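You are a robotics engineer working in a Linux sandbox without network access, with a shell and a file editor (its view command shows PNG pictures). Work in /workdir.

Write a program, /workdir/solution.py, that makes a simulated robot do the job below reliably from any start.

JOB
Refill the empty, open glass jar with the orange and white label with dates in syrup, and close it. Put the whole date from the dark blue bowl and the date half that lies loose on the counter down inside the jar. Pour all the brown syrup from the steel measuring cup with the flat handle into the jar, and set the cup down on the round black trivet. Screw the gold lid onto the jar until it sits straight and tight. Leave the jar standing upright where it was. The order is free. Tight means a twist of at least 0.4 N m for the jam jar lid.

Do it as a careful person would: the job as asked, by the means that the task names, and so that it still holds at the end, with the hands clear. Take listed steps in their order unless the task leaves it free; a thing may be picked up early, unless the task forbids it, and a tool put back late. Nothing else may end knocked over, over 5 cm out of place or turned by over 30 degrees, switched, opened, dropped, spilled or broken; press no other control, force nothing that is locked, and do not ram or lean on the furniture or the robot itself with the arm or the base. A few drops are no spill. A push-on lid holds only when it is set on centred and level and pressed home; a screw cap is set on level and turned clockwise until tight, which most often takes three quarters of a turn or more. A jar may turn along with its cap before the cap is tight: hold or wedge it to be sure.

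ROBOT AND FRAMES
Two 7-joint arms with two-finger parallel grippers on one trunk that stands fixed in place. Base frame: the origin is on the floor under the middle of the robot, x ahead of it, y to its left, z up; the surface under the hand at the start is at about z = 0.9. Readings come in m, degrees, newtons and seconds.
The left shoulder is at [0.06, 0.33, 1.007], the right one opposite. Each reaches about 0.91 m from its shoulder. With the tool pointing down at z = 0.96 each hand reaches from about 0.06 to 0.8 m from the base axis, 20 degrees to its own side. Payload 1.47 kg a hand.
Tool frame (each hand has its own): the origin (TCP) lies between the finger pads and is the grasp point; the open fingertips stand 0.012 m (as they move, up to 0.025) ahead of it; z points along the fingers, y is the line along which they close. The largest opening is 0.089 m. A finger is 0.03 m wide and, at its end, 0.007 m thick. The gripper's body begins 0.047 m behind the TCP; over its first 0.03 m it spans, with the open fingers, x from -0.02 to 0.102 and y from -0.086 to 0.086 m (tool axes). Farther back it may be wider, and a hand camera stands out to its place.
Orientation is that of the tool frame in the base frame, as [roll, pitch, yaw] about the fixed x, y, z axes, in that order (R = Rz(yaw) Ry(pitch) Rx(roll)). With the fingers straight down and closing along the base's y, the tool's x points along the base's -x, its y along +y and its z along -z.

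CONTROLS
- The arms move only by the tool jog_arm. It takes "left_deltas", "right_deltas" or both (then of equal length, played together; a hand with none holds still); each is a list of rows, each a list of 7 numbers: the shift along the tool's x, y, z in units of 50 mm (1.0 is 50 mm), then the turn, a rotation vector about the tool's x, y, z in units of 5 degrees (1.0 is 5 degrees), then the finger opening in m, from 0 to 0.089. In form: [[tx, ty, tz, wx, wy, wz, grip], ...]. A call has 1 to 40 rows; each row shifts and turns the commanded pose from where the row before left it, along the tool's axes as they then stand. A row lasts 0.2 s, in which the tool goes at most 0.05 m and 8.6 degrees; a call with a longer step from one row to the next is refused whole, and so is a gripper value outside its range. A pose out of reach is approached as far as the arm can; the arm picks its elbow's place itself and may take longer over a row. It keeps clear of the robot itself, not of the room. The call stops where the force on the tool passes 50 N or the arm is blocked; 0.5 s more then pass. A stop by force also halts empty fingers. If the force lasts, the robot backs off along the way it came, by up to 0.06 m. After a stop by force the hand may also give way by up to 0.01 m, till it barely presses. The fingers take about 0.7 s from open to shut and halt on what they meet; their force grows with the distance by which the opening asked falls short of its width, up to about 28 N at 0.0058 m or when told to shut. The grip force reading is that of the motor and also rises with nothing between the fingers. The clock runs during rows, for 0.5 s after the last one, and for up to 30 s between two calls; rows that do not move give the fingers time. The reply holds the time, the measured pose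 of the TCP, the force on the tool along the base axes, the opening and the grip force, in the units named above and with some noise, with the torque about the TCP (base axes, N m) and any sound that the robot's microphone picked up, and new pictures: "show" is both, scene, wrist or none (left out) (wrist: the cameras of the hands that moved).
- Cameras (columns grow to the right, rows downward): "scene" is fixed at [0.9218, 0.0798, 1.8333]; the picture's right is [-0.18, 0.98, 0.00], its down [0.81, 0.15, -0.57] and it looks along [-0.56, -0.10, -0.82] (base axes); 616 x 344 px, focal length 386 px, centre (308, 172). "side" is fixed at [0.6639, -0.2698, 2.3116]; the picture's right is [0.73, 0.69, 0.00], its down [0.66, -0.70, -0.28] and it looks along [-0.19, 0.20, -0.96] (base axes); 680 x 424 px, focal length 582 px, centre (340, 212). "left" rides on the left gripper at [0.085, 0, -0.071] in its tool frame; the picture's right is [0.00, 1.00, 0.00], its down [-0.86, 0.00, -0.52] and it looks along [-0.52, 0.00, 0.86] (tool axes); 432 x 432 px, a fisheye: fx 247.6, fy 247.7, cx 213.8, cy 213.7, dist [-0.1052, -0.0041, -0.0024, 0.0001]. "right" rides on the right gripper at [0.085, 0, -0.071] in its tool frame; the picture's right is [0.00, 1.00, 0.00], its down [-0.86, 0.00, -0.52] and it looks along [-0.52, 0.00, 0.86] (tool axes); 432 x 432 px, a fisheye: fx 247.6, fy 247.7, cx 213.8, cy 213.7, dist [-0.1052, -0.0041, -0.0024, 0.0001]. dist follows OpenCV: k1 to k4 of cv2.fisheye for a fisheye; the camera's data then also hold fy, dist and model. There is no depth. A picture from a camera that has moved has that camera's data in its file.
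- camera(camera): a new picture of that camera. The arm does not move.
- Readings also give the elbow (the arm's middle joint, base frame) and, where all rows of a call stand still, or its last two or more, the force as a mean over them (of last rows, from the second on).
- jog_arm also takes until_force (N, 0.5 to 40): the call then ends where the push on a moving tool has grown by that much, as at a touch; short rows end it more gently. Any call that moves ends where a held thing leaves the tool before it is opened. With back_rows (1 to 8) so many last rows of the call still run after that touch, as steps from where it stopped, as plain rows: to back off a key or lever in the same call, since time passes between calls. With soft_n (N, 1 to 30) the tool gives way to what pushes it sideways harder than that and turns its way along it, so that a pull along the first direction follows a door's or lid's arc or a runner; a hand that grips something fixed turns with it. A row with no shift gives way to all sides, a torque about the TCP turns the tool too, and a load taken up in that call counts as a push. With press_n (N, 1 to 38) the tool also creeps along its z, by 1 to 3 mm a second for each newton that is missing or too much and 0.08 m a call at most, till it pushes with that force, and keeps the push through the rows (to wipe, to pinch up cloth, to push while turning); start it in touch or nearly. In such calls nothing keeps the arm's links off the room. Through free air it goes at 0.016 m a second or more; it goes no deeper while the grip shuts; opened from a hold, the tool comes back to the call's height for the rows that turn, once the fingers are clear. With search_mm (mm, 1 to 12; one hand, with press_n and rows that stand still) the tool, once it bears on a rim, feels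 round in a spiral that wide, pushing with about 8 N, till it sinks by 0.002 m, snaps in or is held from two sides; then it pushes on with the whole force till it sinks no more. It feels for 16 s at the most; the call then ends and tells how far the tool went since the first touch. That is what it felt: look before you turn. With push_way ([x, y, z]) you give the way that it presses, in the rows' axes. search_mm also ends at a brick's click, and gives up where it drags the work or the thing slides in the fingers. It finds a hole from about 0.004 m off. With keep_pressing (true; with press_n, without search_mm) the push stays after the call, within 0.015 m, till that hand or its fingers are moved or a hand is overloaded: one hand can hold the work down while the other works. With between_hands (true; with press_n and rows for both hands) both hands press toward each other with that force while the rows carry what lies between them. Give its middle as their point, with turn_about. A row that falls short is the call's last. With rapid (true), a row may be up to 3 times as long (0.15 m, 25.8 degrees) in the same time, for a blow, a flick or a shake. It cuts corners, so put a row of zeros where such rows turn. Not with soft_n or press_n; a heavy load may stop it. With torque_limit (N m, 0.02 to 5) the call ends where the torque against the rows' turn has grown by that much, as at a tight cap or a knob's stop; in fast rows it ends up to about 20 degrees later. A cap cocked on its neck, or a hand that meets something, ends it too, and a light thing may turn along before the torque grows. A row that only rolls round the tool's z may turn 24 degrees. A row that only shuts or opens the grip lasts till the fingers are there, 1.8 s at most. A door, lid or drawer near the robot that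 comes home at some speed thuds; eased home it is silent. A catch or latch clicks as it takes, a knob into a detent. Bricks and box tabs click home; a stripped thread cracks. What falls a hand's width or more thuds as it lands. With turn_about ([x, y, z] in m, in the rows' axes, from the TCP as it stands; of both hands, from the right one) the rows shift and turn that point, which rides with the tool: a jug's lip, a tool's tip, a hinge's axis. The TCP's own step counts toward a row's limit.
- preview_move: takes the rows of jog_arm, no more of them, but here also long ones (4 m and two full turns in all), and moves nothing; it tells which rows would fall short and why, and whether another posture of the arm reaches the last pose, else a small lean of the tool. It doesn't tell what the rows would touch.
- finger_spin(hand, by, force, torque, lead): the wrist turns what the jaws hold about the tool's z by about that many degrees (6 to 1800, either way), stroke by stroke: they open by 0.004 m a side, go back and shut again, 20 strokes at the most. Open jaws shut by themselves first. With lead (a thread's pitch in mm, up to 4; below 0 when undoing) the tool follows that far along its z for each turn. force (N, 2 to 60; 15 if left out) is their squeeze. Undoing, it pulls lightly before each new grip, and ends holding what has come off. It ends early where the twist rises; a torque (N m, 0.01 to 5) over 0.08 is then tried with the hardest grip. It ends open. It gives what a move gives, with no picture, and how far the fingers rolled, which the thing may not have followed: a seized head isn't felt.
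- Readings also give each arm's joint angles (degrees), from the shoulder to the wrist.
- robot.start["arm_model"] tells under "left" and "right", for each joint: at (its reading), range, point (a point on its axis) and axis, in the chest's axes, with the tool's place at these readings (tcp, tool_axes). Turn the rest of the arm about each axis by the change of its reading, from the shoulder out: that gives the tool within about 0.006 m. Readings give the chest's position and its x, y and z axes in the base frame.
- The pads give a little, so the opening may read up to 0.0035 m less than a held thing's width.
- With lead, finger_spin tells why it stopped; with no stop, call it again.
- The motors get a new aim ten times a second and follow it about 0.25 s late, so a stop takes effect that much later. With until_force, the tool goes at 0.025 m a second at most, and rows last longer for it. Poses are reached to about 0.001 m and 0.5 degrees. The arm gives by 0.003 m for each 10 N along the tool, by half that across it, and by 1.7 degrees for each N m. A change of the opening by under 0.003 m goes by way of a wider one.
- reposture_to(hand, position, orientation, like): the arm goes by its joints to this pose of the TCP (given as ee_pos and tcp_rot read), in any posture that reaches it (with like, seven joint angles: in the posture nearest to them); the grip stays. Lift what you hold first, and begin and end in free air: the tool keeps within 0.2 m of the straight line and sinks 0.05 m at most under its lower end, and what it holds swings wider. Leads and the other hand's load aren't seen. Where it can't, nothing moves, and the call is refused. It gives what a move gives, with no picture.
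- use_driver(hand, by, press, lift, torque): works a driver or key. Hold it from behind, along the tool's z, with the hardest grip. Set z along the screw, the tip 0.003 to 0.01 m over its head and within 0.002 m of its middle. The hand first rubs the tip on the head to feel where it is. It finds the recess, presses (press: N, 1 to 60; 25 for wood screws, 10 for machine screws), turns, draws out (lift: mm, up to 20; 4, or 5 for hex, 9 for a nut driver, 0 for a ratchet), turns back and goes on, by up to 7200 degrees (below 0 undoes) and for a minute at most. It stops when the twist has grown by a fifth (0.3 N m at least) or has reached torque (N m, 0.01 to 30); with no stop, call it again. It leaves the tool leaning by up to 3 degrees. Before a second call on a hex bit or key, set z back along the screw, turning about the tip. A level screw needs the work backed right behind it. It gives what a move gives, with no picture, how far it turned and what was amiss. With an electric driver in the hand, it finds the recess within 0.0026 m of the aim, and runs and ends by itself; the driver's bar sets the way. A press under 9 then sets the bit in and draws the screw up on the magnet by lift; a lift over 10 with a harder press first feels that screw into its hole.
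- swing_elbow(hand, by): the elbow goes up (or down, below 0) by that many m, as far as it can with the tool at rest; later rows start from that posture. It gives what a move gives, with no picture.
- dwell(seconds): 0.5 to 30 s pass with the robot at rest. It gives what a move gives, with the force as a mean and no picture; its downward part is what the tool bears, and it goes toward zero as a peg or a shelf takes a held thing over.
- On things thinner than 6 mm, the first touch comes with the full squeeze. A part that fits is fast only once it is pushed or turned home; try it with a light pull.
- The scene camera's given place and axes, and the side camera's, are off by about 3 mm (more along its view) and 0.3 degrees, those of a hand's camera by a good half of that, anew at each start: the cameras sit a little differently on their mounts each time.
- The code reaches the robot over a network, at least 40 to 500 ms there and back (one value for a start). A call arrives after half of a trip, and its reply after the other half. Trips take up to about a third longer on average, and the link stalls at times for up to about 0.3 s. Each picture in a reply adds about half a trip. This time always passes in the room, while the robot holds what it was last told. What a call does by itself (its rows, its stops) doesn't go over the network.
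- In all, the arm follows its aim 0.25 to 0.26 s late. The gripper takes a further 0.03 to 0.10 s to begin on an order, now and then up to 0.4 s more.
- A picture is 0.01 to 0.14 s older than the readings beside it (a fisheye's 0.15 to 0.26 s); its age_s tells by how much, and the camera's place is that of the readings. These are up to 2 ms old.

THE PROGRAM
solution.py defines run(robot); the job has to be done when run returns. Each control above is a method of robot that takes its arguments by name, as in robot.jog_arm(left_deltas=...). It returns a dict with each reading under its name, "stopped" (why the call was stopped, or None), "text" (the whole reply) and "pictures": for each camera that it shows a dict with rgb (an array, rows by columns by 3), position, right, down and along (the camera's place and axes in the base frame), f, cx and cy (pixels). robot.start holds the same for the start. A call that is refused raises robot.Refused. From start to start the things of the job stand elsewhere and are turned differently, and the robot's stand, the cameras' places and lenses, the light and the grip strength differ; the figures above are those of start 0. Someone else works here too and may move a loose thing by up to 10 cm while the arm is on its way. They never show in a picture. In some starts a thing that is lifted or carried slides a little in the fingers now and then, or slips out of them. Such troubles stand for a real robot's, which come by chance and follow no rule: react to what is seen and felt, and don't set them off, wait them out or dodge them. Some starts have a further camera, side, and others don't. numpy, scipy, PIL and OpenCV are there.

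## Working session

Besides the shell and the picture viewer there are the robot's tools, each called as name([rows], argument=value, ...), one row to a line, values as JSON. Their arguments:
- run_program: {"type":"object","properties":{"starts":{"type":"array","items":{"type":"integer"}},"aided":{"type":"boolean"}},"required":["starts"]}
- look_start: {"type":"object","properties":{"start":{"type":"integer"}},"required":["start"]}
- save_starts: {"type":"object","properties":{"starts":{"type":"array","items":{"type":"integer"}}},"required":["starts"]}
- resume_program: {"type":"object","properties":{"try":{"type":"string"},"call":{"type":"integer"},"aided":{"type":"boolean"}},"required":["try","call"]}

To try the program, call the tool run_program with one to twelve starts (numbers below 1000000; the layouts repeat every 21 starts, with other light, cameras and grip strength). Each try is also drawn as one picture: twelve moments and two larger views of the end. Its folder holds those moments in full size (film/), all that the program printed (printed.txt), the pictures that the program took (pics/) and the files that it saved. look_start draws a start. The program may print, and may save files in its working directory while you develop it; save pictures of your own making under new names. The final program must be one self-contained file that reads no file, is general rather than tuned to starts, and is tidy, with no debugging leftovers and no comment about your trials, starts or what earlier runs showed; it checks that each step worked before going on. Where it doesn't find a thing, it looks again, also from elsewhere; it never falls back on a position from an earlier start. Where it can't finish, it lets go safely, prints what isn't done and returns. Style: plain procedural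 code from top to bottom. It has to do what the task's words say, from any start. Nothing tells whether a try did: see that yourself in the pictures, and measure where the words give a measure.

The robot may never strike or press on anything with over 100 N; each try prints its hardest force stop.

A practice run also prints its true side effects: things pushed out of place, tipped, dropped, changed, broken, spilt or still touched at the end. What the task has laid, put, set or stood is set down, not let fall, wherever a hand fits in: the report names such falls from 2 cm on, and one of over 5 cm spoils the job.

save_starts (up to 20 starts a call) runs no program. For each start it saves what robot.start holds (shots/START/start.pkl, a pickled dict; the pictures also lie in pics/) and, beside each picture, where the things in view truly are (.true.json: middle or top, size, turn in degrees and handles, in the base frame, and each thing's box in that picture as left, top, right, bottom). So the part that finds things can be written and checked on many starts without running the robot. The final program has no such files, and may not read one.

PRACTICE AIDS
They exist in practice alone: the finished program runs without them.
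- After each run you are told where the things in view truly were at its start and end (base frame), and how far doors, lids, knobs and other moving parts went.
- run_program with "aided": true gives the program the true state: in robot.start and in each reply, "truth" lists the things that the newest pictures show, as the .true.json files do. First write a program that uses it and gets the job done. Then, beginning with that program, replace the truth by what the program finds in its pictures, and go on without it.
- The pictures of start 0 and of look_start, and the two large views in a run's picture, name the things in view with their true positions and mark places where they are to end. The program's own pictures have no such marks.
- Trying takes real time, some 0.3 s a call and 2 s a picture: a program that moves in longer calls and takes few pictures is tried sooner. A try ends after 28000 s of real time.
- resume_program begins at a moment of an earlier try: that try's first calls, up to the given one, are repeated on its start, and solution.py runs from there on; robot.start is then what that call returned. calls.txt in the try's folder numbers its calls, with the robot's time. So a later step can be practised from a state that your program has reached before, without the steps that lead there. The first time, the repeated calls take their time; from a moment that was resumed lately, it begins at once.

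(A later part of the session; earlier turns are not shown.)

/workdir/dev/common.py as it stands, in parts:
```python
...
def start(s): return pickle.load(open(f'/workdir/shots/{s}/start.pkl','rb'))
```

View /workdir/pics/m_w.png

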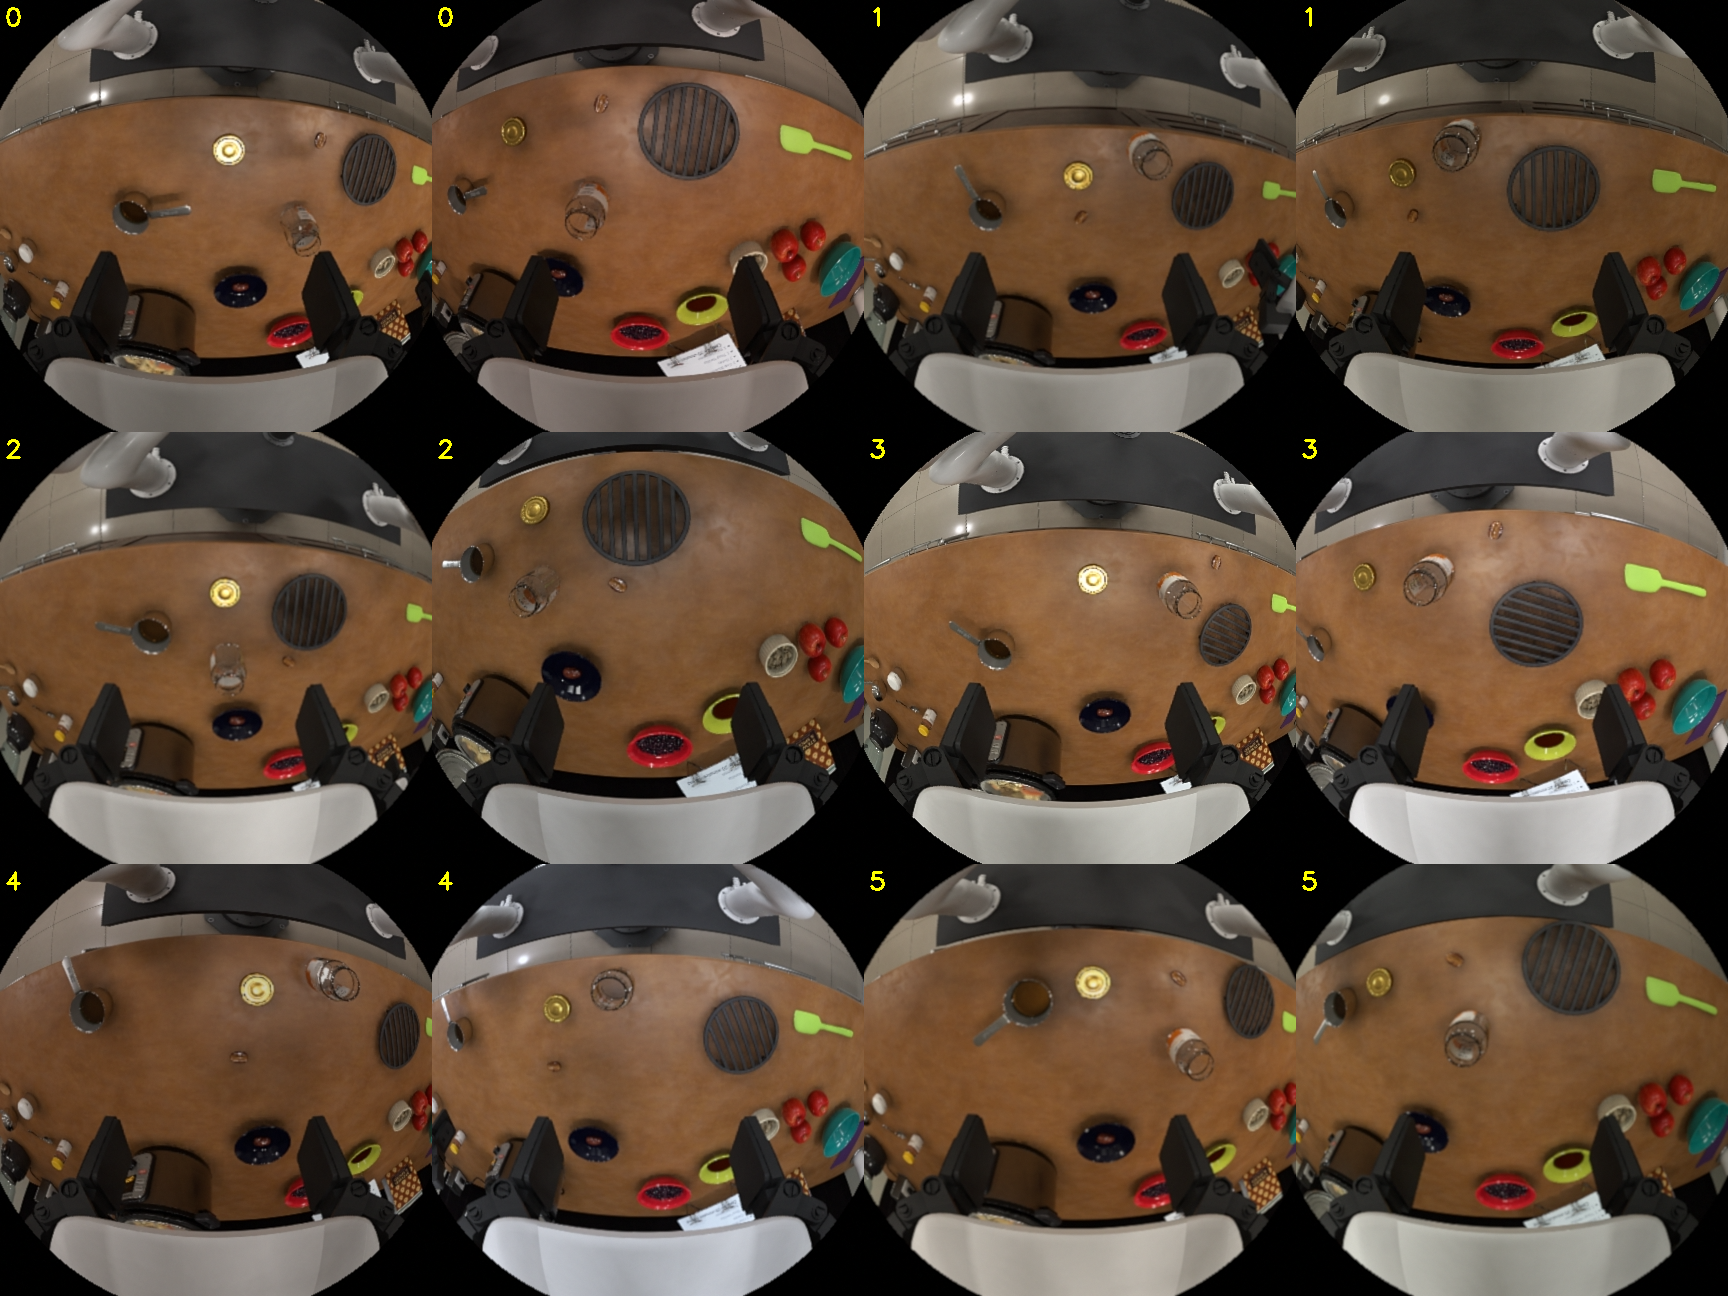

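```bash
cd /workdir/dev; cat > base.py <<'E'
import numpy as np, cv2, pickle
from scipy.spatial.transform import Rotation as Rot
S={}
def keep(r):
    S['last']={**S.get('last',{}),**r}
    return r
def pose(h):
    r=S['last']; return np.array(r[h+'_ee_pos'],float), Rot.from_euler('xyz',r[h+'_tcp_rot'],degrees=True).as_matrix()
def unit(v): v=np.array(v,float); return v/np.linalg.norm(v)
def frame(z,x):
    z=unit(z); x=np.array(x,float); x=unit(x-z*(x@z)); return np.column_stack([x,np.cross(z,x),z])
def head(a): return np.array([np.cos(np.radians(a)),np.sin(np.radians(a)),0.])
def down(az,lean=0):
    # camera side towards az; lean>0: fingers point towards camera side
    return frame([0,0,-1],head(az))@Rot.from_euler('y',lean,degrees=True).as_matrix()
def rows(h,poses,grip=None,step=0.04,turn=8.0):
    p,R=pose(h); out=[]
    g=S[h+'g'] if grip is None else grip
    for q,Q in poses:
        q=np.array(q,float); w=Rot.from_matrix(R.T@Q).as_rotvec()
        n=max(1,int(np.ceil(max(np.linalg.norm(q-p)/step,np.degrees(np.linalg.norm(w))/turn))))
        d=(q-p)/n; dR=Rot.from_rotvec(w/n).as_matrix()
        for i in range(n):
            out.append([*map(float,R.T@d/0.05),*map(float,np.degrees(w/n)/5),float(g)]); R=R@dR
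        p=q
    return out
def brief(h,r,tag=''):
    print(tag,h,'t',r['time_s'],'p',r[h+'_ee_pos'],'r',r[h+'_tcp_rot'],'F',r[h+'_contact_force'],'T',r[h+'_torque'],'gap',r[h+'_finger_gap'],r[h+'_gripper_force'],'stop',r['stopped'],r.get('sound',''))
def path(h,poses,grip=None,step=0.04,turn=8.0,tag='',**kw):
    rw=rows(h,poses,grip,step,turn)
    if grip is not None: S[h+'g']=grip
    for i in range(0,len(rw),40):
        r=keep(S['robot'].jog_arm(**{h+'_deltas':rw[i:i+40]},**kw))
        if r['stopped']: break
    brief(h,r,tag)
    return r
def move(h,p,R=None,**kw):
    return path(h,[(p,pose(h)[1] if R is None else R)],**kw)
def grip(h,g,n=1,**kw):
    S[h+'g']=g
    r=keep(S['robot'].jog_arm(**{h+'_deltas':[[0,0,0,0,0,0,g]]*n},**kw)); brief(h,r,'grip'); return r
def snap(c,name):
    r=keep(S['robot'].camera(camera=c))
    pickle.dump(r,open(name+'.pkl','wb'))
    for t in r.get('truth',[]): S['T'][t['name']]=t
    return r['pictures'][c]
def init(robot):
    S['robot']=robot; keep(robot.start); S['T']={}
    for h in ('left','right'):
        S[h+'g']=0.089 if robot.start[h+'_finger_gap']>0.085 else (0 if robot.start[h+'_gripper_force']>5 else robot.start[h+'_finger_gap'])
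    for t in robot.start.get('truth',[]): S['T'][t['name']]=t
CAM=np.array([0.085,0,-0.071])
def view(h,target,dist,az,lean=31,**kw):
    R=down(az,lean); a=R@np.array([-0.517,0,0.856])
    return move(h,np.array(target)-a*dist-R@CAM,R,**kw)
E
cat > e1.py <<'E'
def run(robot):
    init(robot); T=S['T']
    print(robot.start['truth'][0])
    C=lambda n: np.array(T[n]['centre'])
    move('left',[0.35,0.4,1.25])
    jar=C('orange marmalade jar')
    r=view('right',jar+[0,0,0.05],0.17,180); print(r['text']); print(r.keys()); snap('right','jar_top')
    view('right',jar+[0,0,0.03],0.2,180,0); snap('right','jar_obl')
    view('right',C('date half'),0.16,180); snap('right','half')
    view('right',C('jam jar lid'),0.16,180); snap('right','lid')
    view('right',C('measuring cup'),0.2,180); snap('right','cup')
    move('right',[0.4,-0.25,1.2],down(90))
    move('right',[0.4,-0.25,1.2],down(0))
    cup=C('measuring cup')-head(T['measuring cup']['yaw'])*0.0435
    move('right',cup+[-0.09,0,0.04],down(0,65)); snap('right','cup_side')
    move('right',[0.35,-0.25,1.15],down(20,65))
    move('right',jar-head(40)*0.1+[0,0,0.01],down(40,75)); snap('right','jar_side')
    move('right',[0.4,-0.05,1.2],down(20,30))
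    view('right',C('date'),0.17,20); snap('right','date')
    move('right',[0.45,-0.1,1.15],down(0))
    move('left',[0.45,0.25,1.25],down(-90))
    move('left',[0.45,0.1,1.2],down(-90,100)); snap('left','g_side_open')
    move('right',[0.45,-0.1,1.15],down(90)); snap('left','g_front_open')
    grip('right',0.025); snap('left','g_front_25')
    move('right',[0.45,-0.1,1.15],down(0));snap('left','g_side_25')
    move('right',[0.45,-0.1,1.15],down(-90));snap('left','g_back_25')
    grip('right',0.06); snap('left','g_back_60')
    snap('scene','sc')
    r=robot.preview_move(right_deltas=[[0,10,0,0,0,0,0.05]]); print(r)
    r=robot.preview_move(right_deltas=[[0,-10,0,0,0,0,0.05]]); print(r)
    r=robot.preview_move(right_deltas=[[0,1,0,0,0,0,0.05]]); print(r)
    for s in (0.5,1,2,2,4,4): r=robot.dwell(seconds=s); brief('right',r)
    print(r['text'])
E
cat base.py e1.py > ../solution.py
```

```text
(no output)
```

run_program(starts=[0], aided=true)

```text
start 0: the program ran to its end; ended at 67 s after 45 calls; force stops 0; side effects: none; picture: runs/002_start0/film.png
truly, at the start (base frame, m): date middle [0.693, -0.058, 0.916], turned -90.0 degrees; orange marmalade jar middle [0.491, 0.052, 0.951], turned -177.0 degrees; date half middle [0.309, 0.081, 0.906], turned 168.0 degrees; measuring cup middle [0.455, -0.251, 0.926], turned 98.0 degrees; trivet middle [0.359, 0.233, 0.909], turned -5.0 degrees; jam jar lid middle [0.34, -0.1, 0.907], turned -90.0 degrees
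truly, at the end (base frame, m): date middle [0.693, -0.058, 0.916], turned -90.0 degrees; orange marmalade jar middle [0.491, 0.052, 0.951], turned -177.0 degrees; date half middle [0.309, 0.081, 0.906], turned 168.0 degrees; measuring cup middle [0.455, -0.251, 0.926], turned 98.0 degrees; trivet middle [0.359, 0.233, 0.909], turned -5.0 degrees; jam jar lid middle [0.34, -0.1, 0.907], turned -90.0 degrees; date bowl middle [0.693, -0.058, 0.919], turned -90.0 degrees; apple piece middle [0.765, -0.276, 1.047], turned -58.0 degrees; apple piece middle [0.791, -0.255, 1.031], turned -137.0 degrees; apple piece middle [0.802, -0.245, 1.05], turned -147.0 degrees; apple piece middle [0.772, -0.294, 1.025], turned -108.0 degrees; apple piece middle [0.767, -0.328, 1.04], turned 76.0 degrees; apple piece middle [0.827, -0.231, 1.048], turned -123.0 degrees; apple piece middle [0.801, -0.294, 1.055], turned -113.0 degrees; apple piece middle [0.785, -0.326, 1.057], turned 129.0 degrees; minutes dial middle [0.719, -0.375, 0.976], turned to 0.0 degrees (shut 0.0, open 270.0)
truly, parts that move: pressure key slides from 0 (shut) to 2 (open) mm: -0 at the start, -0 to -0 on the way, -0 at the end; minutes dial turns from 0 (shut) to 270 (open) degrees: 0 at the start, 0 to 0 on the way, 0 at the end; stop key slides from 0 (shut) to 2 (open) mm: -0 at the start, -0 to -0 on the way, -0 at the end; steam key slides from 0 (shut) to 2 (open) mm: -0 at the start, -0 to -0 on the way, -0 at the end; start key slides from 0 (shut) to 2 (open) mm: -0 at the start, -0 to -0 on the way, -0 at the end; warm key slides from 0 (shut) to 2 (open) mm: -0 at the start, -0 to -0 on the way, -0 at the end; simmer key slides from 0 (shut) to 2 (open) mm: -0 at the start, -0 to -0 on the way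, -0 at the end
, 1.025], 'size': [0.032, 0.034, 0.033], 'yaw': -108.0, 'tilt': 67, 'foot_top_z': [0.998, 1.053]}, {'name': 'apple piece', 'centre': [0.767, -0.328, 1.04], 'size': [0.036, 0.035, 0.038], 'yaw': 76.0, 'tilt': 56, 'foot_top_z': [1.011, 1.069]}, {'name': 'apple piece', 'centre': [0.827, -0.231, 1.048], 'size': [0.032, 0.038, 0.039], 'yaw': -123.0, 'tilt': 28, 'foot_top_z': [1.019, 1.076]}, {'name': 'apple piece', 'centre': [0.801, -0.294, 1.055], 'size': [0.034, 0.044, 0.041], 'yaw': -113.0, 'tilt': 11, 'foot_top_z': [1.029, 1.08]}, {'name': 'apple piece', 'centre': [0.785, -0.326, 1.057], 'size': [0.035, 0.036, 0.041], 'yaw': 129.0, 'tilt': 105, 'foot_top_z': [1.027, 1.086]}, {'name': 'minutes dial', 'centre': [0.719, -0.375, 0.976], 'handles': [[0.718, -0.376, 0.976]], 'moves': 'turns', 'axis': [0.83, 0.55, 0.0], 'pivot': [0.725, -0.371, 0.976], 'now': 0.0, 'shut_open': [0.0, 270.0]}], 'pictures': {}}
 right t 51.1 p [0.4501, -0.1016, 1.1502] r [-179.9, 0.1, -90.0] F [0.3, -0.8, 0.1] T [-0.03, -0.04, 0.02] gap 0.0598 0.1 stop None 
 right t 52.6 p [0.4501, -0.1016, 1.1502] r [-179.9, 0.1, -90.0] F [1.0, 0.2, 0.5] T [-0.04, 0.01, -0.02] gap 0.0598 0.0 stop None 
 right t 55.3 p [0.4501, -0.1016, 1.1502] r [-179.9, 0.1, -90.0] F [0.3, 0.0, -0.8] T [0.0, 0.03, -0.01] gap 0.0598 0.0 stop None 
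 right t 57.9 p [0.4501, -0.1016, 1.1502] r [-179.9, 0.1, -90.0] F [0.4, -0.9, 0.6] T [0.01, -0.04, -0.01] gap 0.0598 0.1 stop None 
 right t 62.4 p [0.4501, -0.1016, 1.1502] r [-179.9, 0.1, -90.0] F [-1.0, -0.5, -0.3] T [-0.02, -0.01, 0.0] gap 0.0598 0.1 stop None 
 right t 67.0 p [0.4501, -0.1016, 1.1502] r [-179.9, 0.1, -90.0] F [-0.4, 0.6, -0.2] T [0.04, -0.02, 0.01] gap 0.0598 0.0 stop None 
time_s: 67.0
left_ee_pos: [0.4487, 0.0999, 1.1999]
left_tcp_rot: [-1.0, -79.9, 91.0]
left_contact_force: [0.3, -0.2, -0.1]
left_mean force: [0.07, -0.07, 0.0]
left_torque: [0.0, 0.0, 0.01]
left_finger_gap: 0.0888
left_gripper_force: 0.0
left_joint angles: [48.9, -18.2, -46.2, 132.9, 89.6, 85.1, -121.1]
left_elbow: [0.0535, 0.3969, 1.2962]
right_ee_pos: [0.4501, -0.1016, 1.1502]
right_tcp_rot: [-179.9, 0.1, -90.0]
right_contact_force: [-0.4, 0.6, -0.2]
right_mean force: [0.03, 0.09, -0.11]
right_torque: [0.04, -0.02, 0.01]
right_finger_gap: 0.0598
right_gripper_force: 0.0
right_joint angles: [114.0, -13.8, -72.3, 89.8, -13.2, 94.2, 131.2]
right_elbow: [0.1276, -0.3579, 1.2942]
chest position: [-0.0002, 0.0001, 1.007]
chest axes: [[1.0, 0.0, 0.0], [0.0, 1.0, 0.0], [0.0, 0.0, 1.0]]
```

```bash
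cd /workdir/runs/002_start0; ls . pics; cut -c1-330 printed.txt | head -70; cat > /workdir/dev/mont.py <<'E'
import sys,pickle,cv2,numpy as np,os
out,cols,sc=sys.argv[1],int(sys.argv[2]),float(sys.argv[3]); ims=[]
for f in sys.argv[4:]:
    if f.endswith('.pkl'):
        r=pickle.load(open(f,'rb')); im=list(r['pictures'].values())[0]['rgb'][:,:,::-1].copy()
    else: im=cv2.imread(f)
    im=cv2.resize(im,None,fx=sc,fy=sc,interpolation=cv2.INTER_CUBIC if sc>=1 else cv2.INTER_AREA)
    cv2.putText(im,os.path.basename(f)[:-4],(4,16),0,0.5,(0,255,255),1); ims.append(im)
H=max(i.shape[0] for i in ims); W=max(i.shape[1] for i in ims)
ims=[cv2.copyMakeBorder(i,0,H-i.shape[0],0,W-i.shape[1],0) for i in ims]
while len(ims)%cols: ims.append(np.zeros_like(ims[0]))
cv2.imwrite('/workdir/pics/'+out+'.png',np.vstack([np.hstack(ims[i:i+cols]) for i in range(0,len(ims),cols)]))
E
python3 /workdir/dev/mont.py a 3 1.4 jar_top.pkl jar_obl.pkl jar_side.pkl half.pkl lid.pkl date.pkl cup.pkl cup_side.pkl; python3 /workdir/dev/mont.py b 3 1.4 g_*.pkl
```

```text
.:
calls.txt
cup.pkl
cup_side.pkl
date.pkl
film
film.png
g_back_25.pkl
g_back_60.pkl
g_front_25.pkl
g_front_open.pkl
g_side_25.pkl
g_side_open.pkl
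half.pkl
jar_obl.pkl
jar_side.pkl
jar_top.pkl
lid.pkl
pics
printed.txt
sc.pkl
solution.py

pics:
000_left.json
000_left.png
000_right.json
000_right.png
000_scene.json
000_scene.png
000_side.json
000_side.png
003_right.json
003_right.png
006_right.json
006_right.png
008_right.json
008_right.png
010_right.json
010_right.png
013_right.json
013_right.png
018_right.json
018_right.png
022_right.json
022_right.png
025_right.json
025_right.png
031_left.json
031_left.png
033_left.json
033_left.png
035_left.json
035_left.png
038_left.json
038_left.png
040_left.json
040_left.png
042_left.json
042_left.png
043_scene.json
043_scene.png
{'name': 'date', 'centre': [0.693, -0.058, 0.916], 'size': [0.042, 0.025, 0.019], 'yaw': -90.0, 'tilt': 0, 'foot_top_z': [0.906, 0.925]}
 left t 2.0 p [0.3502, 0.3988, 1.2496] r [-179.9, 0.0, 179.9] F [-0.2, -0.7, 0.4] T [0.07, 0.0, 0.02] gap 0.0888 0.1 stop None 
 right t 4.3 p [0.4706, 0.0099, 1.1171] r [179.9, -23.3, -179.9] F [0.3, 0.6, 0.4] T [-0.06, 0.03, -0.01] gap 0.0889 0.0 stop None 
time_s: 4.3
left_ee_pos: [0.35, 0.4001, 1.2494]
left_tcp_rot: [180.0, 0.0, 180.0]
left_contact_force: [-0.8, 0.8, 0.2]
left_torque: [0.0, -0.03, 0.01]
left_finger_gap: 0.0888
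left_gripper_force: 0.1
left_joint angles: [49.7, -33.0, -33.7, 90.1, -19.8, 116.8, -168.7]
left_elbow: [0.0045, 0.4437, 1.2765]
right_ee_pos: [0.4706, 0.0099, 1.1171]
right_tcp_rot: [179.9, -23.3, -179.9]
right_contact_force: [0.3, 0.6, 0.4]
right_torque: [-0.06, 0.03, -0.01]
right_finger_gap: 0.0889
right_gripper_force: 0.0
right_joint angles: [32.9, 48.5, -2.9, 18.7, 18.8, 131.7, -139.2]
right_elbow: [0.2749, -0.1925, 1.1609]
right hand out of reach, approached as far as the arm can: row 8 (row 8: the arm is stretched; short by 0.016 m and 1.0 degrees)
right joints allow a turn about the tool's z of: [320.0, -40.0]
chest position: [-0.0002, 0.0001, 1.007]
chest axes: [[1.0, 0.0, 0.0], [0.0, 1.0, 0.0], [0.0, 0.0, 1.0]]
dict_keys(['stopped', 'text', 'time_s', 'left_ee_pos', 'left_tcp_rot', 'left_contact_force', 'left_torque', 'left_finger_gap', 'left_gripper_force', 'left_joint angles', 'left_elbow', 'right_ee_pos', 'right_tcp_rot', 'right_contact_force', 'right_torque', 'right_finger_gap', 'right_gripper_force', 'right_joint angles', 'right_el
 right t 5.8 p [0.472, 0.0504, 1.0807] r [180.0, -0.1, -180.0] F [-0.5, 0.8, 0.5] T [-0.03, -0.02, -0.03] gap 0.0889 0.1 stop None 
 right t 7.4 p [0.3436, 0.0818, 0.9628] r [-179.7, -31.1, 179.8] F [-1.0, 0.1, -0.8] T [-0.03, 0.01, 0.05] gap 0.0889 0.0 stop None 
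 right t 9.8 p [0.377, -0.0994, 0.9614] r [179.8, -30.9, 179.9] F [-1.0, 0.0, -0.1] T [0.02, -0.05, 0.0] gap 0.0889 0.0 stop None 
 right t 11.6 p [0.4913, -0.252, 1.0229] r [179.8, -30.9, 179.9] F [0.7, 0.5, 0.4] T [0.02, -0.02, -0.07] gap 0.0889 0.1 stop None 
 right t 15.4 p [0.4005, -0.2519, 1.1973] r [-179.9, 0.3, 90.5] F [0.6, 0.2, 0.0] T [0.0, -0.02, 0.05] gap 0.0889 0.0 stop None 
 right t 18.3 p [0.4004, -0.2493, 1.2001] r [-180.0, 0.1, -0.4] F [-0.2, 0.6, -0.1] T [0.01, 0.0, 0.02] gap 0.0889 0.0 stop None 
 right t 21.5 p [0.3741, -0.2846, 0.9977] r [-179.0, -56.0, -0.4] F [0.1, 0.7, 0.1] T [-0.01, 0.01, -0.03] gap 0.0889 0.0 stop None 
 right t 22.9 p [0.3516, -0.2492, 1.1515] r [179.2, -64.8, 20.5] F [-0.4, 0.4, 0.1] T [-0.04, 0.02, -0.03] gap 0.0889 0.1 stop None 
 right t 25.1 p [0.4135, -0.0131, 0.9612] r [179.9, -75.2, 39.9] F [0.3, 0.2, -0.8] T [0.0, -0.01, 0.0] gap 0.0889 0.1 stop None 
 right t 27.1 p [0.4016, -0.0511, 1.1995] r [-179.8, -29.9, 20.1] F [0.1, -0.7, -0.1] T [-0.01, 0.0, 0.06] gap 0.0889 0.2 stop None 
 right t 29.5 p [0.6598, -0.0702, 0.9822] r [179.9, -30.6, 20.0] F [-0.5, 0.8, 0.6] T [-0.04, 0.0, -0.01] gap 0.0889 0.1 stop None 
 right t 31.5 p [0.4476, -0.1013, 1.1482] r [-179.9, -0.6, 0.0] F [-0.1, -0.6, -0.3] T [0.1, 0.04, 0.01] gap 0.0889 0.1 stop None 
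 left t 34.6 p [0.4499, 0.2498, 1.2494] r [179.8, 0.1, -89.9] F [-0.2, 0.4, 0.7] T [0.0, -0.05, -0.02] gap 0.0888 0.2 stop None 
 left t 37.8 p [0.4497, 0.0998, 1.1997] r [-0.6, -80.0, 90.7] F [0.1, -0.8, 0.5] T [0.04, -0.03, 0.03] gap 0.0888 0.0 stop None 
 right t 40.8 p [0.4516, -0.0996, 1.1502] r [-179.9, -0.1, 90.0] F [-0.3, 0.2, 0.0] T [-0.05, 0.03, 0.01] gap 0.0889 0.0 stop None 
grip right t 42.3 p [0.4512, -0.0997, 1.1502] r [-179.9, -0.2, 90.0] F [0.1, 0.9, -0.9] T [0.01, -0.02, 0.02] gap 0.0248 0.1 stop None 
 right t 45.5 p [0.4495, -0.0993, 1.1494] r [179.7, 0.2, -0.1] F [0.4, 0.5, 0.0] T [-0.02, -0.04, 0.01] gap 0.0248 0.1 stop None 
 right t 48.5 p [0.4502, -0.1016, 1.1502] r [-179.9, 0.1, -89.9] F [-0.5, -0.1, -0.3] T [0.01, 0.01, -0.02] gap 0.0248 0.0 stop None 
grip right t 49.7 p [0.4501, -0.1016, 1.1503] r [-179.9, 0.1, -90.0] F [-0.2, 0.6, 0.6] T [-0.03, -0.01, -0.02] gap 0.0598 0.0 stop None 
{'stopped': None, 'text': 'every row is in reach', 'every row is in reach': '', 'truth': [{'name': 'date', 'centre': [0.693, -0.058, 0.916], 'size': [0.042, 0.025, 0.019], 'yaw': -90.0, 'tilt': 0, 'foot_top_z': [0.906, 0.925]}, {'name': 'orange marmalade jar', 'centre': [0.491, 0.052, 0.951], 'size': [0.072, 0.072, 0.103], 'yaw'
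{'stopped': None, 'text': 'right hand would fall short: row 1 (row 1: the arm is stretched; short by 0.34 m and 0.0 degrees; no clear posture reaches the last pose from here)', 'right hand would fall short': 'row 1 (row 1: the arm is stretched; short by 0.34 m and 0.0 degrees; no clear posture reaches the last pose from here)', 
{'stopped': None, 'text': 'every row is in reach', 'every row is in reach': '', 'truth': [{'name': 'date', 'centre': [0.693, -0.058, 0.916], 'size': [0.042, 0.025, 0.019], 'yaw': -90.0, 'tilt': 0, 'foot_top_z': [0.906, 0.925]}, {'name': 'orange marmalade jar', 'centre': [0.491, 0.052, 0.951], 'size': [0.072, 0.072, 0.103], 'yaw'
 right t 51.1 p [0.4501, -0.1016, 1.1502] r [-179.9, 0.1, -90.0] F [0.3, -0.8, 0.1] T [-0.03, -0.04, 0.02] gap 0.0598 0.1 stop None 
 right t 52.6 p [0.4501, -0.1016, 1.1502] r [-179.9, 0.1, -90.0] F [1.0, 0.2, 0.5] T [-0.04, 0.01, -0.02] gap 0.0598 0.0 stop None 
 right t 55.3 p [0.4501, -0.1016, 1.1502] r [-179.9, 0.1, -90.0] F [0.3, 0.0, -0.8] T [0.0, 0.03, -0.01] gap 0.0598 0.0 stop None 
 right t 57.9 p [0.4501, -0.1016, 1.1502] r [-179.9, 0.1, -90.0] F [0.4, -0.9, 0.6] T [0.01, -0.04, -0.01] gap 0.0598 0.1 stop None 
 right t 62.4 p [0.4501, -0.1016, 1.1502] r [-179.9, 0.1, -90.0] F [-1.0, -0.5, -0.3] T [-0.02, -0.01, 0.0] gap 0.0598 0.1 stop None 
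 right t 67.0 p [0.4501, -0.1016, 1.1502] r [-179.9, 0.1, -90.0] F [-0.4, 0.6, -0.2] T [0.04, -0.02, 0.01] gap 0.0598 0.0 stop None 
time_s: 67.0
left_ee_pos: [0.4487, 0.0999, 1.1999]
left_tcp_rot: [-1.0, -79.9, 91.0]
left_contact_force: [0.3, -0.2, -0.1]
left_mean force: [0.07, -0.07, 0.0]
left_torque: [0.0, 0.0, 0.01]
left_finger_gap: 0.0888
left_gripper_force: 0.0
left_joint angles: [48.9, -18.2, -46.2, 132.9, 89.6, 85.1, -121.1]
left_elbow: [0.0535, 0.3969, 1.2962]
right_ee_pos: [0.4501, -0.1016, 1.1502]
right_tcp_rot: [-179.9, 0.1, -90.0]
right_contact_force: [-0.4, 0.6, -0.2]
right_mean force: [0.03, 0.09, -0.11]
right_torque: [0.04, -0.02, 0.01]
right_finger_gap: 0.0598
right_gripper_force: 0.0
```

View /workdir/pics/a.png

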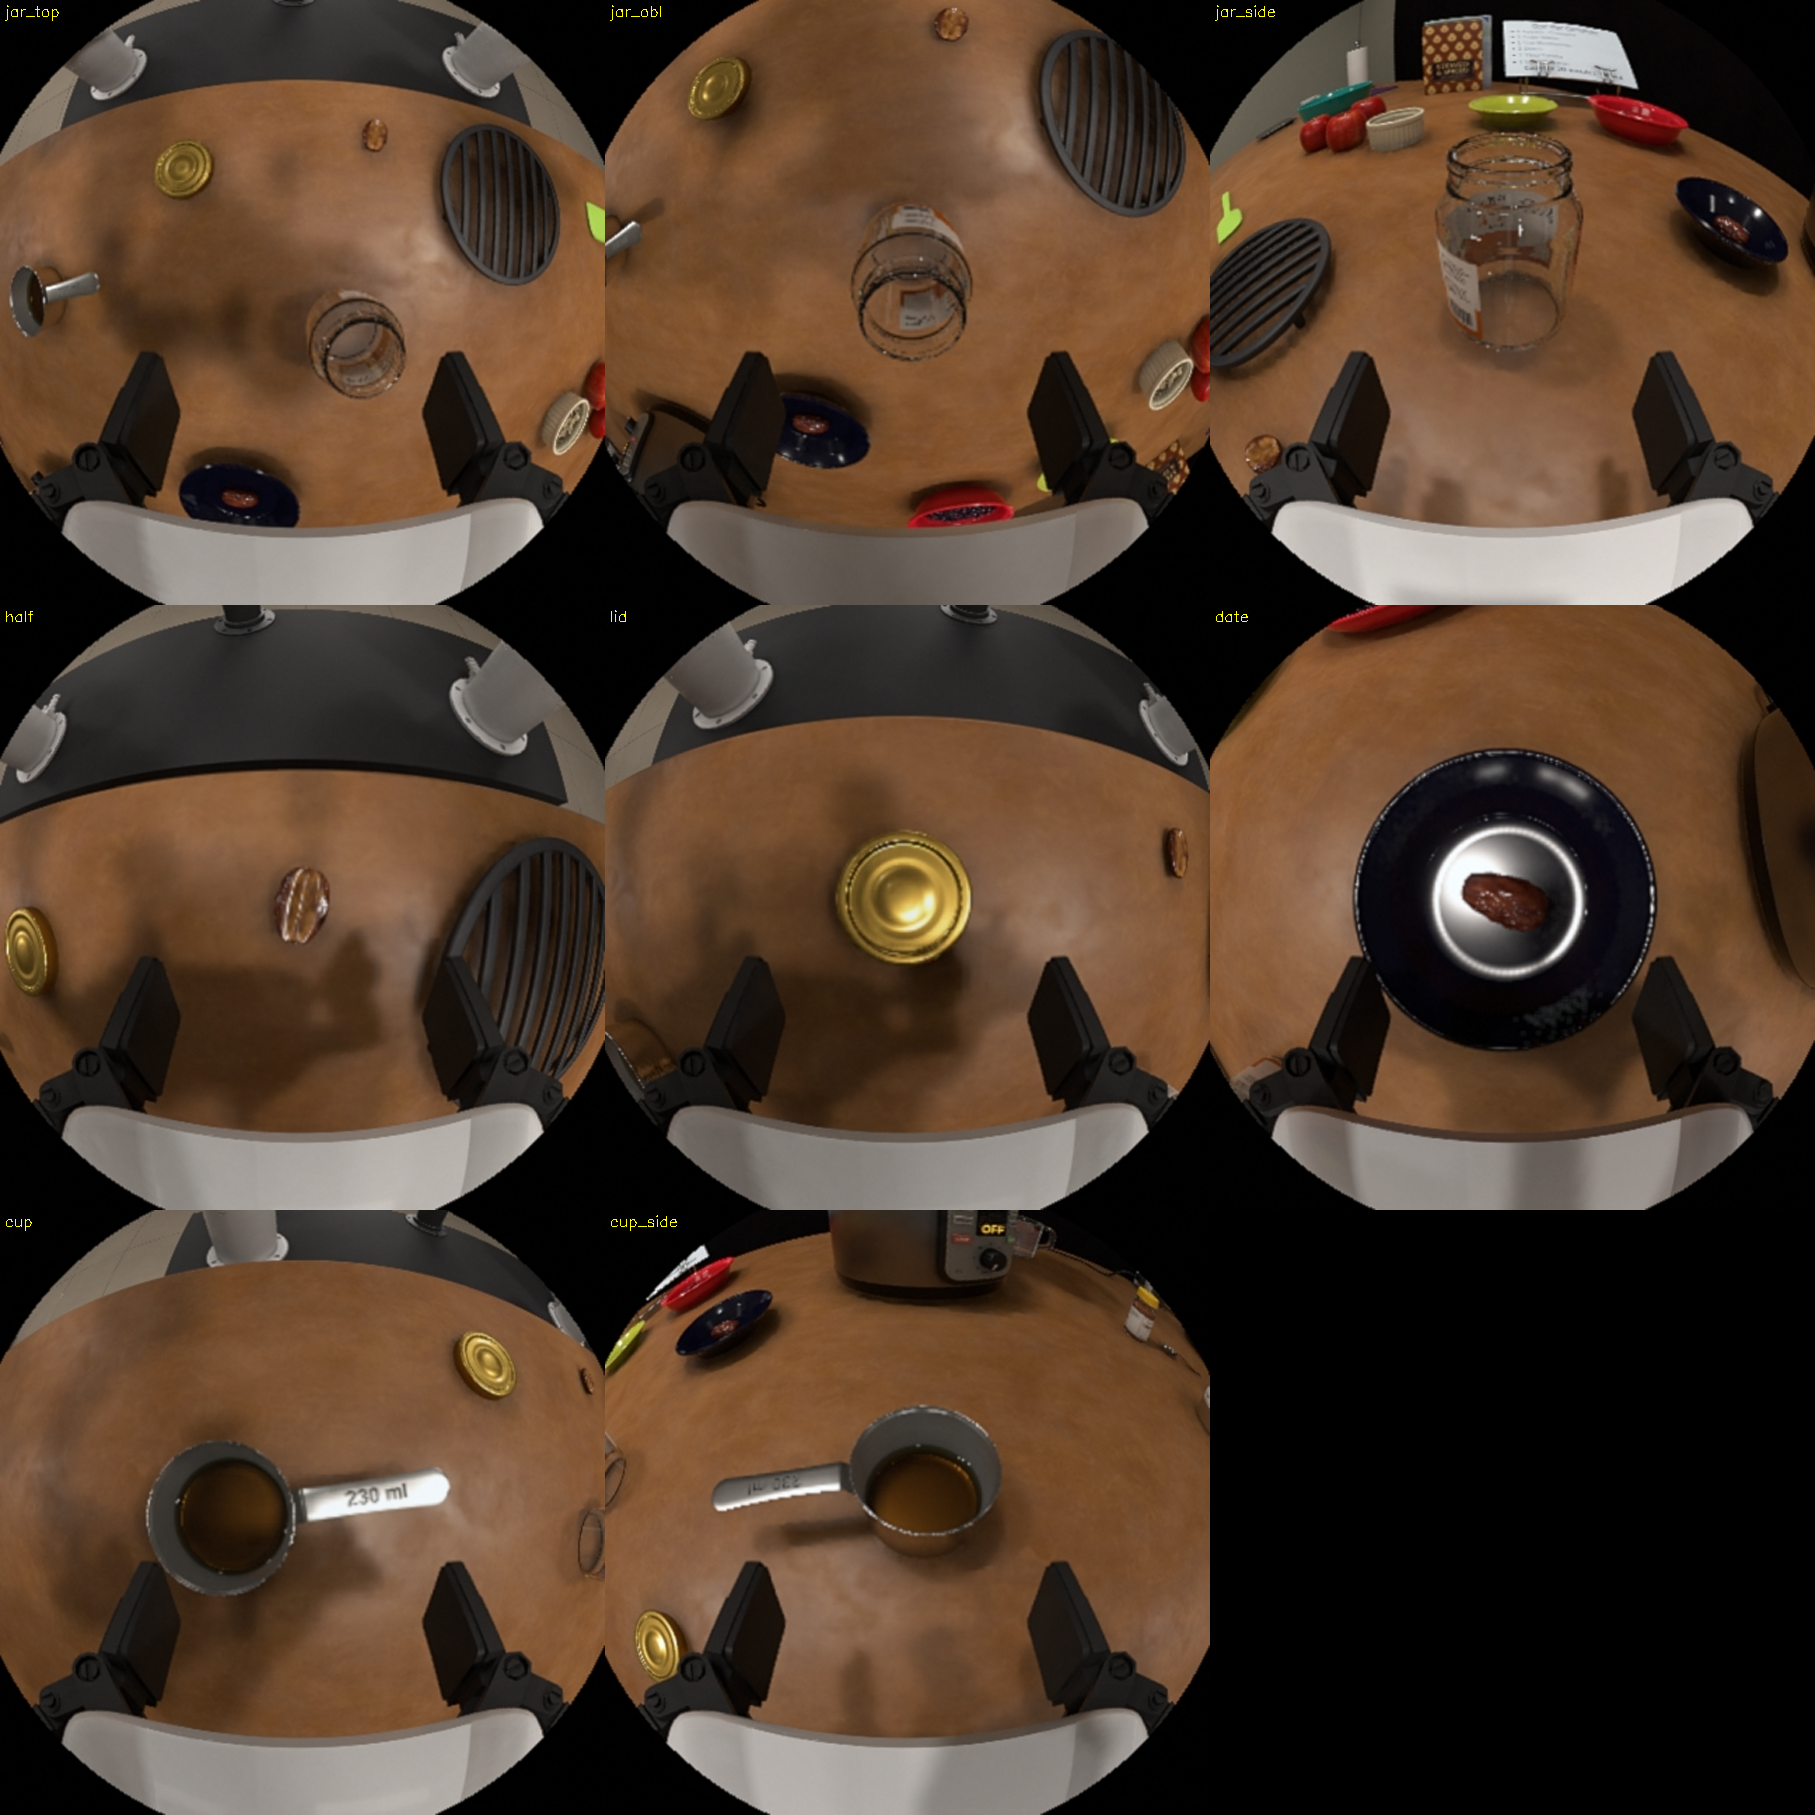

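View /workdir/pics/b.png

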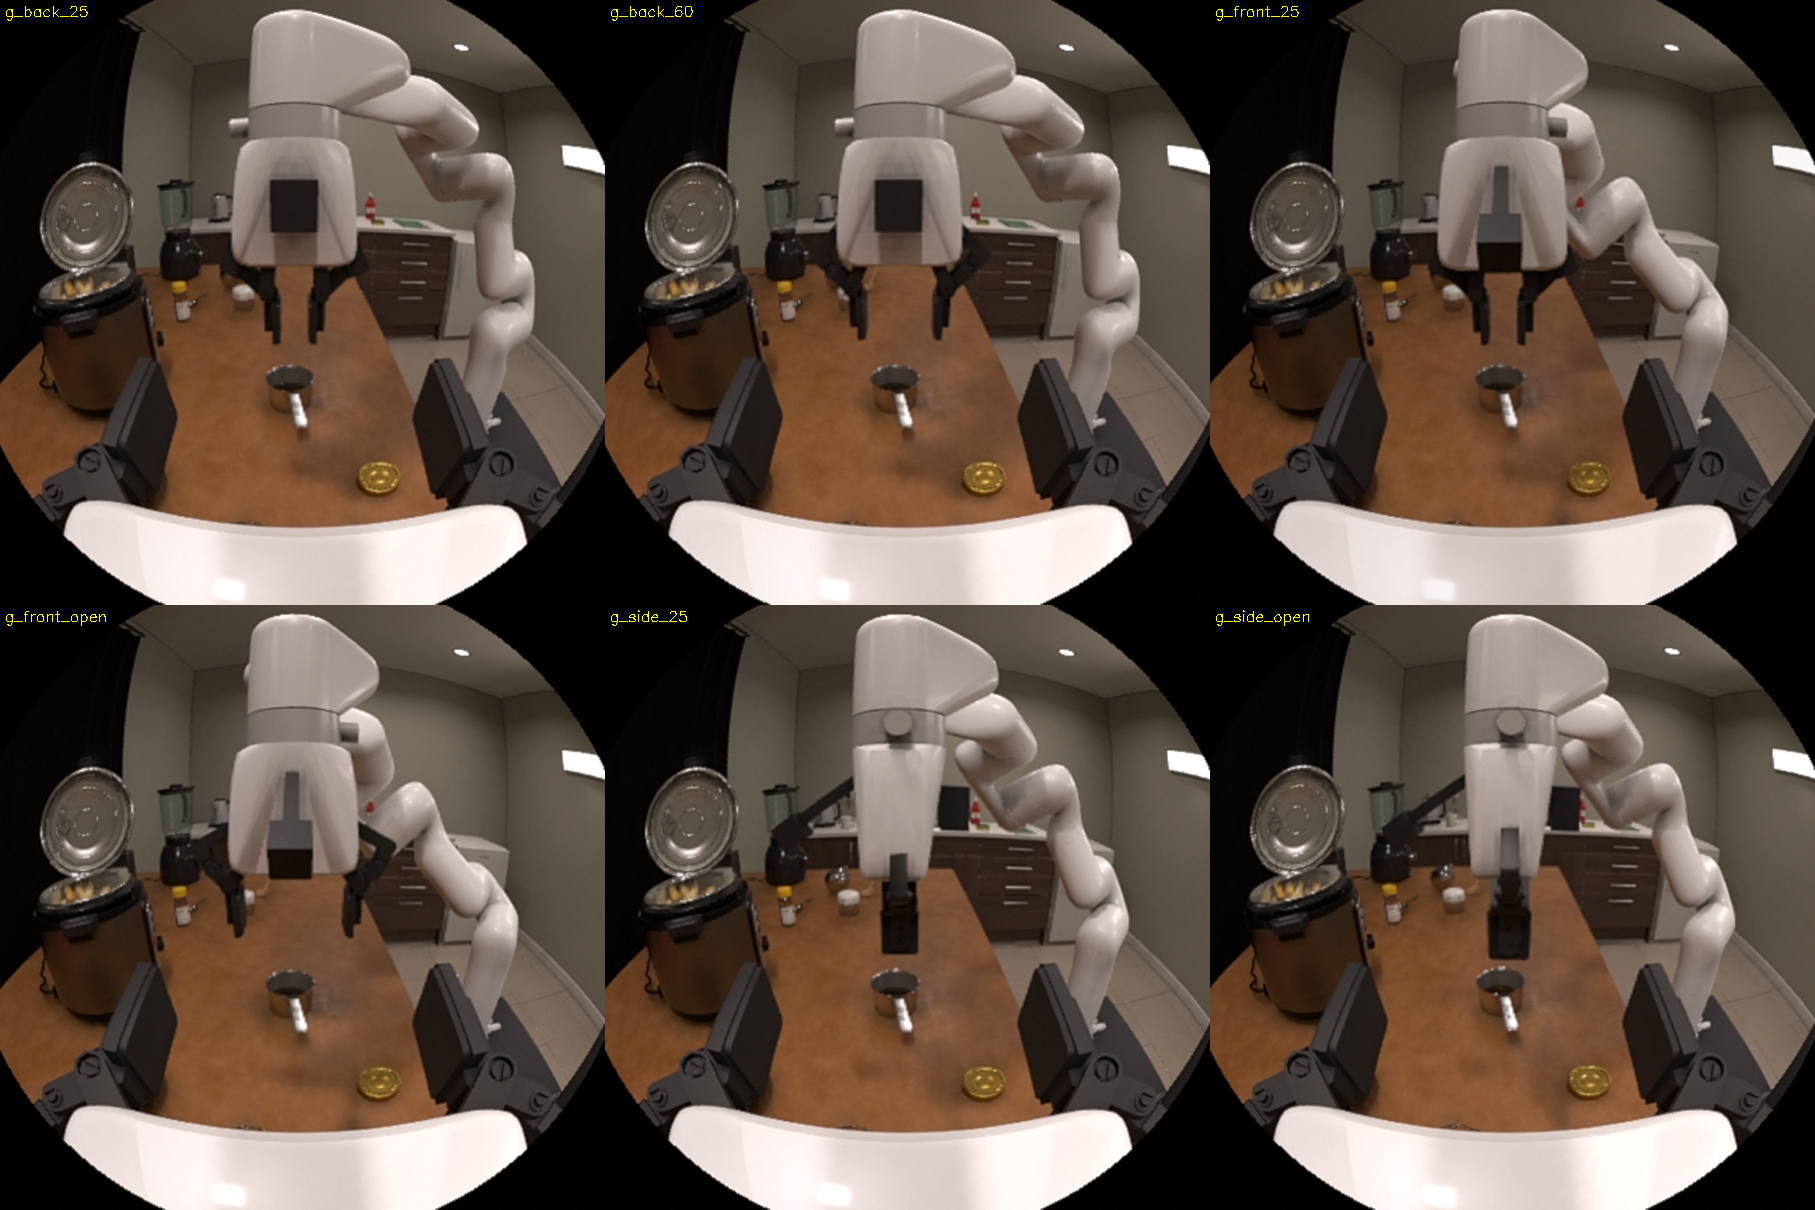

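```bash
cd /workdir/dev; cat > cam.py <<'E'
import numpy as np, cv2, pickle
def project(pic,P):
    d=np.asarray(P,float)-pic['position']
    x,y,z=d@pic['right'],d@pic['down'],d@pic['along']
    if pic.get('model')=='fisheye':
        r=np.hypot(x,y)+1e-12; t=np.arctan2(r,z); k=pic['dist']; t2=t*t
        s=t*(1+t2*(k[0]+t2*(k[1]+t2*(k[2]+t2*k[3]))))/r
        s=np.where(t<1.2,s,1e6)
    else: s=1/np.maximum(z,1e-6)
    return np.stack([pic['cx']+pic['f']*x*s,pic['cy']+pic.get('fy',pic['f'])*y*s],-1)
def plane(pic,o,a,b,half,res):
    g=np.arange(-half,half+1e-9,res); U,V=np.meshgrid(g,g)
    P=np.array(o)+U[...,None]*np.array(a)+V[...,None]*np.array(b)
    uv=project(pic,P).astype(np.float32)
    return cv2.remap(pic['rgb'],uv[...,0],uv[...,1],cv2.INTER_CUBIC)[:,:,::-1].copy()
def grid(im,half,res,step=0.01):
    n=im.shape[0]; o=im.copy()
    for k in np.arange(-int(half/step+1e-6),int(half/step+1e-6)+1):
        c=int(round((k*step+half)/res)); col=(0,255,255) if k==0 else (0,255,0)
        cv2.line(o,(c,0),(c,n),col,1); cv2.line(o,(0,c),(n,c),col,1)
    return cv2.addWeighted(o,0.3,im,0.7,0)
def load(f):
    r=pickle.load(open(f,'rb')); return list(r['pictures'].values())[0],r
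E
python3 - <<'E'
from cam import *
D='/workdir/runs/002_start0/'
ims=[]
h,res=0.06,0.0002
def g(im): return (255*(im/255.)**0.6).astype(np.uint8)
p,r=load(D+'jar_obl.pkl'); print(r.keys()); ims.append(grid(plane(p,[0.491,0.052,1.003],[0,-1,0],[-1,0,0],h,res),h,res))
p,r=load(D+'jar_side.pkl'); a=np.array([0.491,0.052,0])-p['position']; a[2]=0; a/=np.linalg.norm(a); print(p['position']); ims.append(grid(plane(p,[0.491,0.052,0.95],[a[1],-a[0],0],[0,0,-1],h,res),h,res))
p,r=load(D+'g_back_25.pkl'); ims.append(grid(g(plane(p,[0.4501,-0.1016,1.1502+0.02],[1,0,0],[0,0,-1],h,res)),h,res))
c=np.array([0.455,-0.251,0.952]); e=np.array([np.cos(np.radians(98)),np.sin(np.radians(98)),0])
p,r=load(D+'cup.pkl'); ims.append(grid(plane(p,c,e,np.cross(e,[0,0,1]),0.09,0.0003),0.09,0.0003))
p,r=load(D+'cup_side.pkl'); print(p['position']); ims.append(grid(plane(p,c,-e,[0,0,-1],0.09,0.0003),0.09,0.0003))
p,r=load(D+'g_back_60.pkl'); ims.append(grid(g(plane(p,[0.4501,-0.1016,1.1502+0.02],[1,0,0],[0,0,-1],h,res)),h,res))
cv2.imwrite('/workdir/pics/a.png',np.vstack([np.hstack(ims[:3]),np.hstack(ims[3:])]))
E
```

```text
dict_keys(['stopped', 'text', 'taken', 'truth', 'pictures'])
[ 0.3789 -0.0423  1.0622]
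[ 0.3645 -0.2857  1.1085]
```

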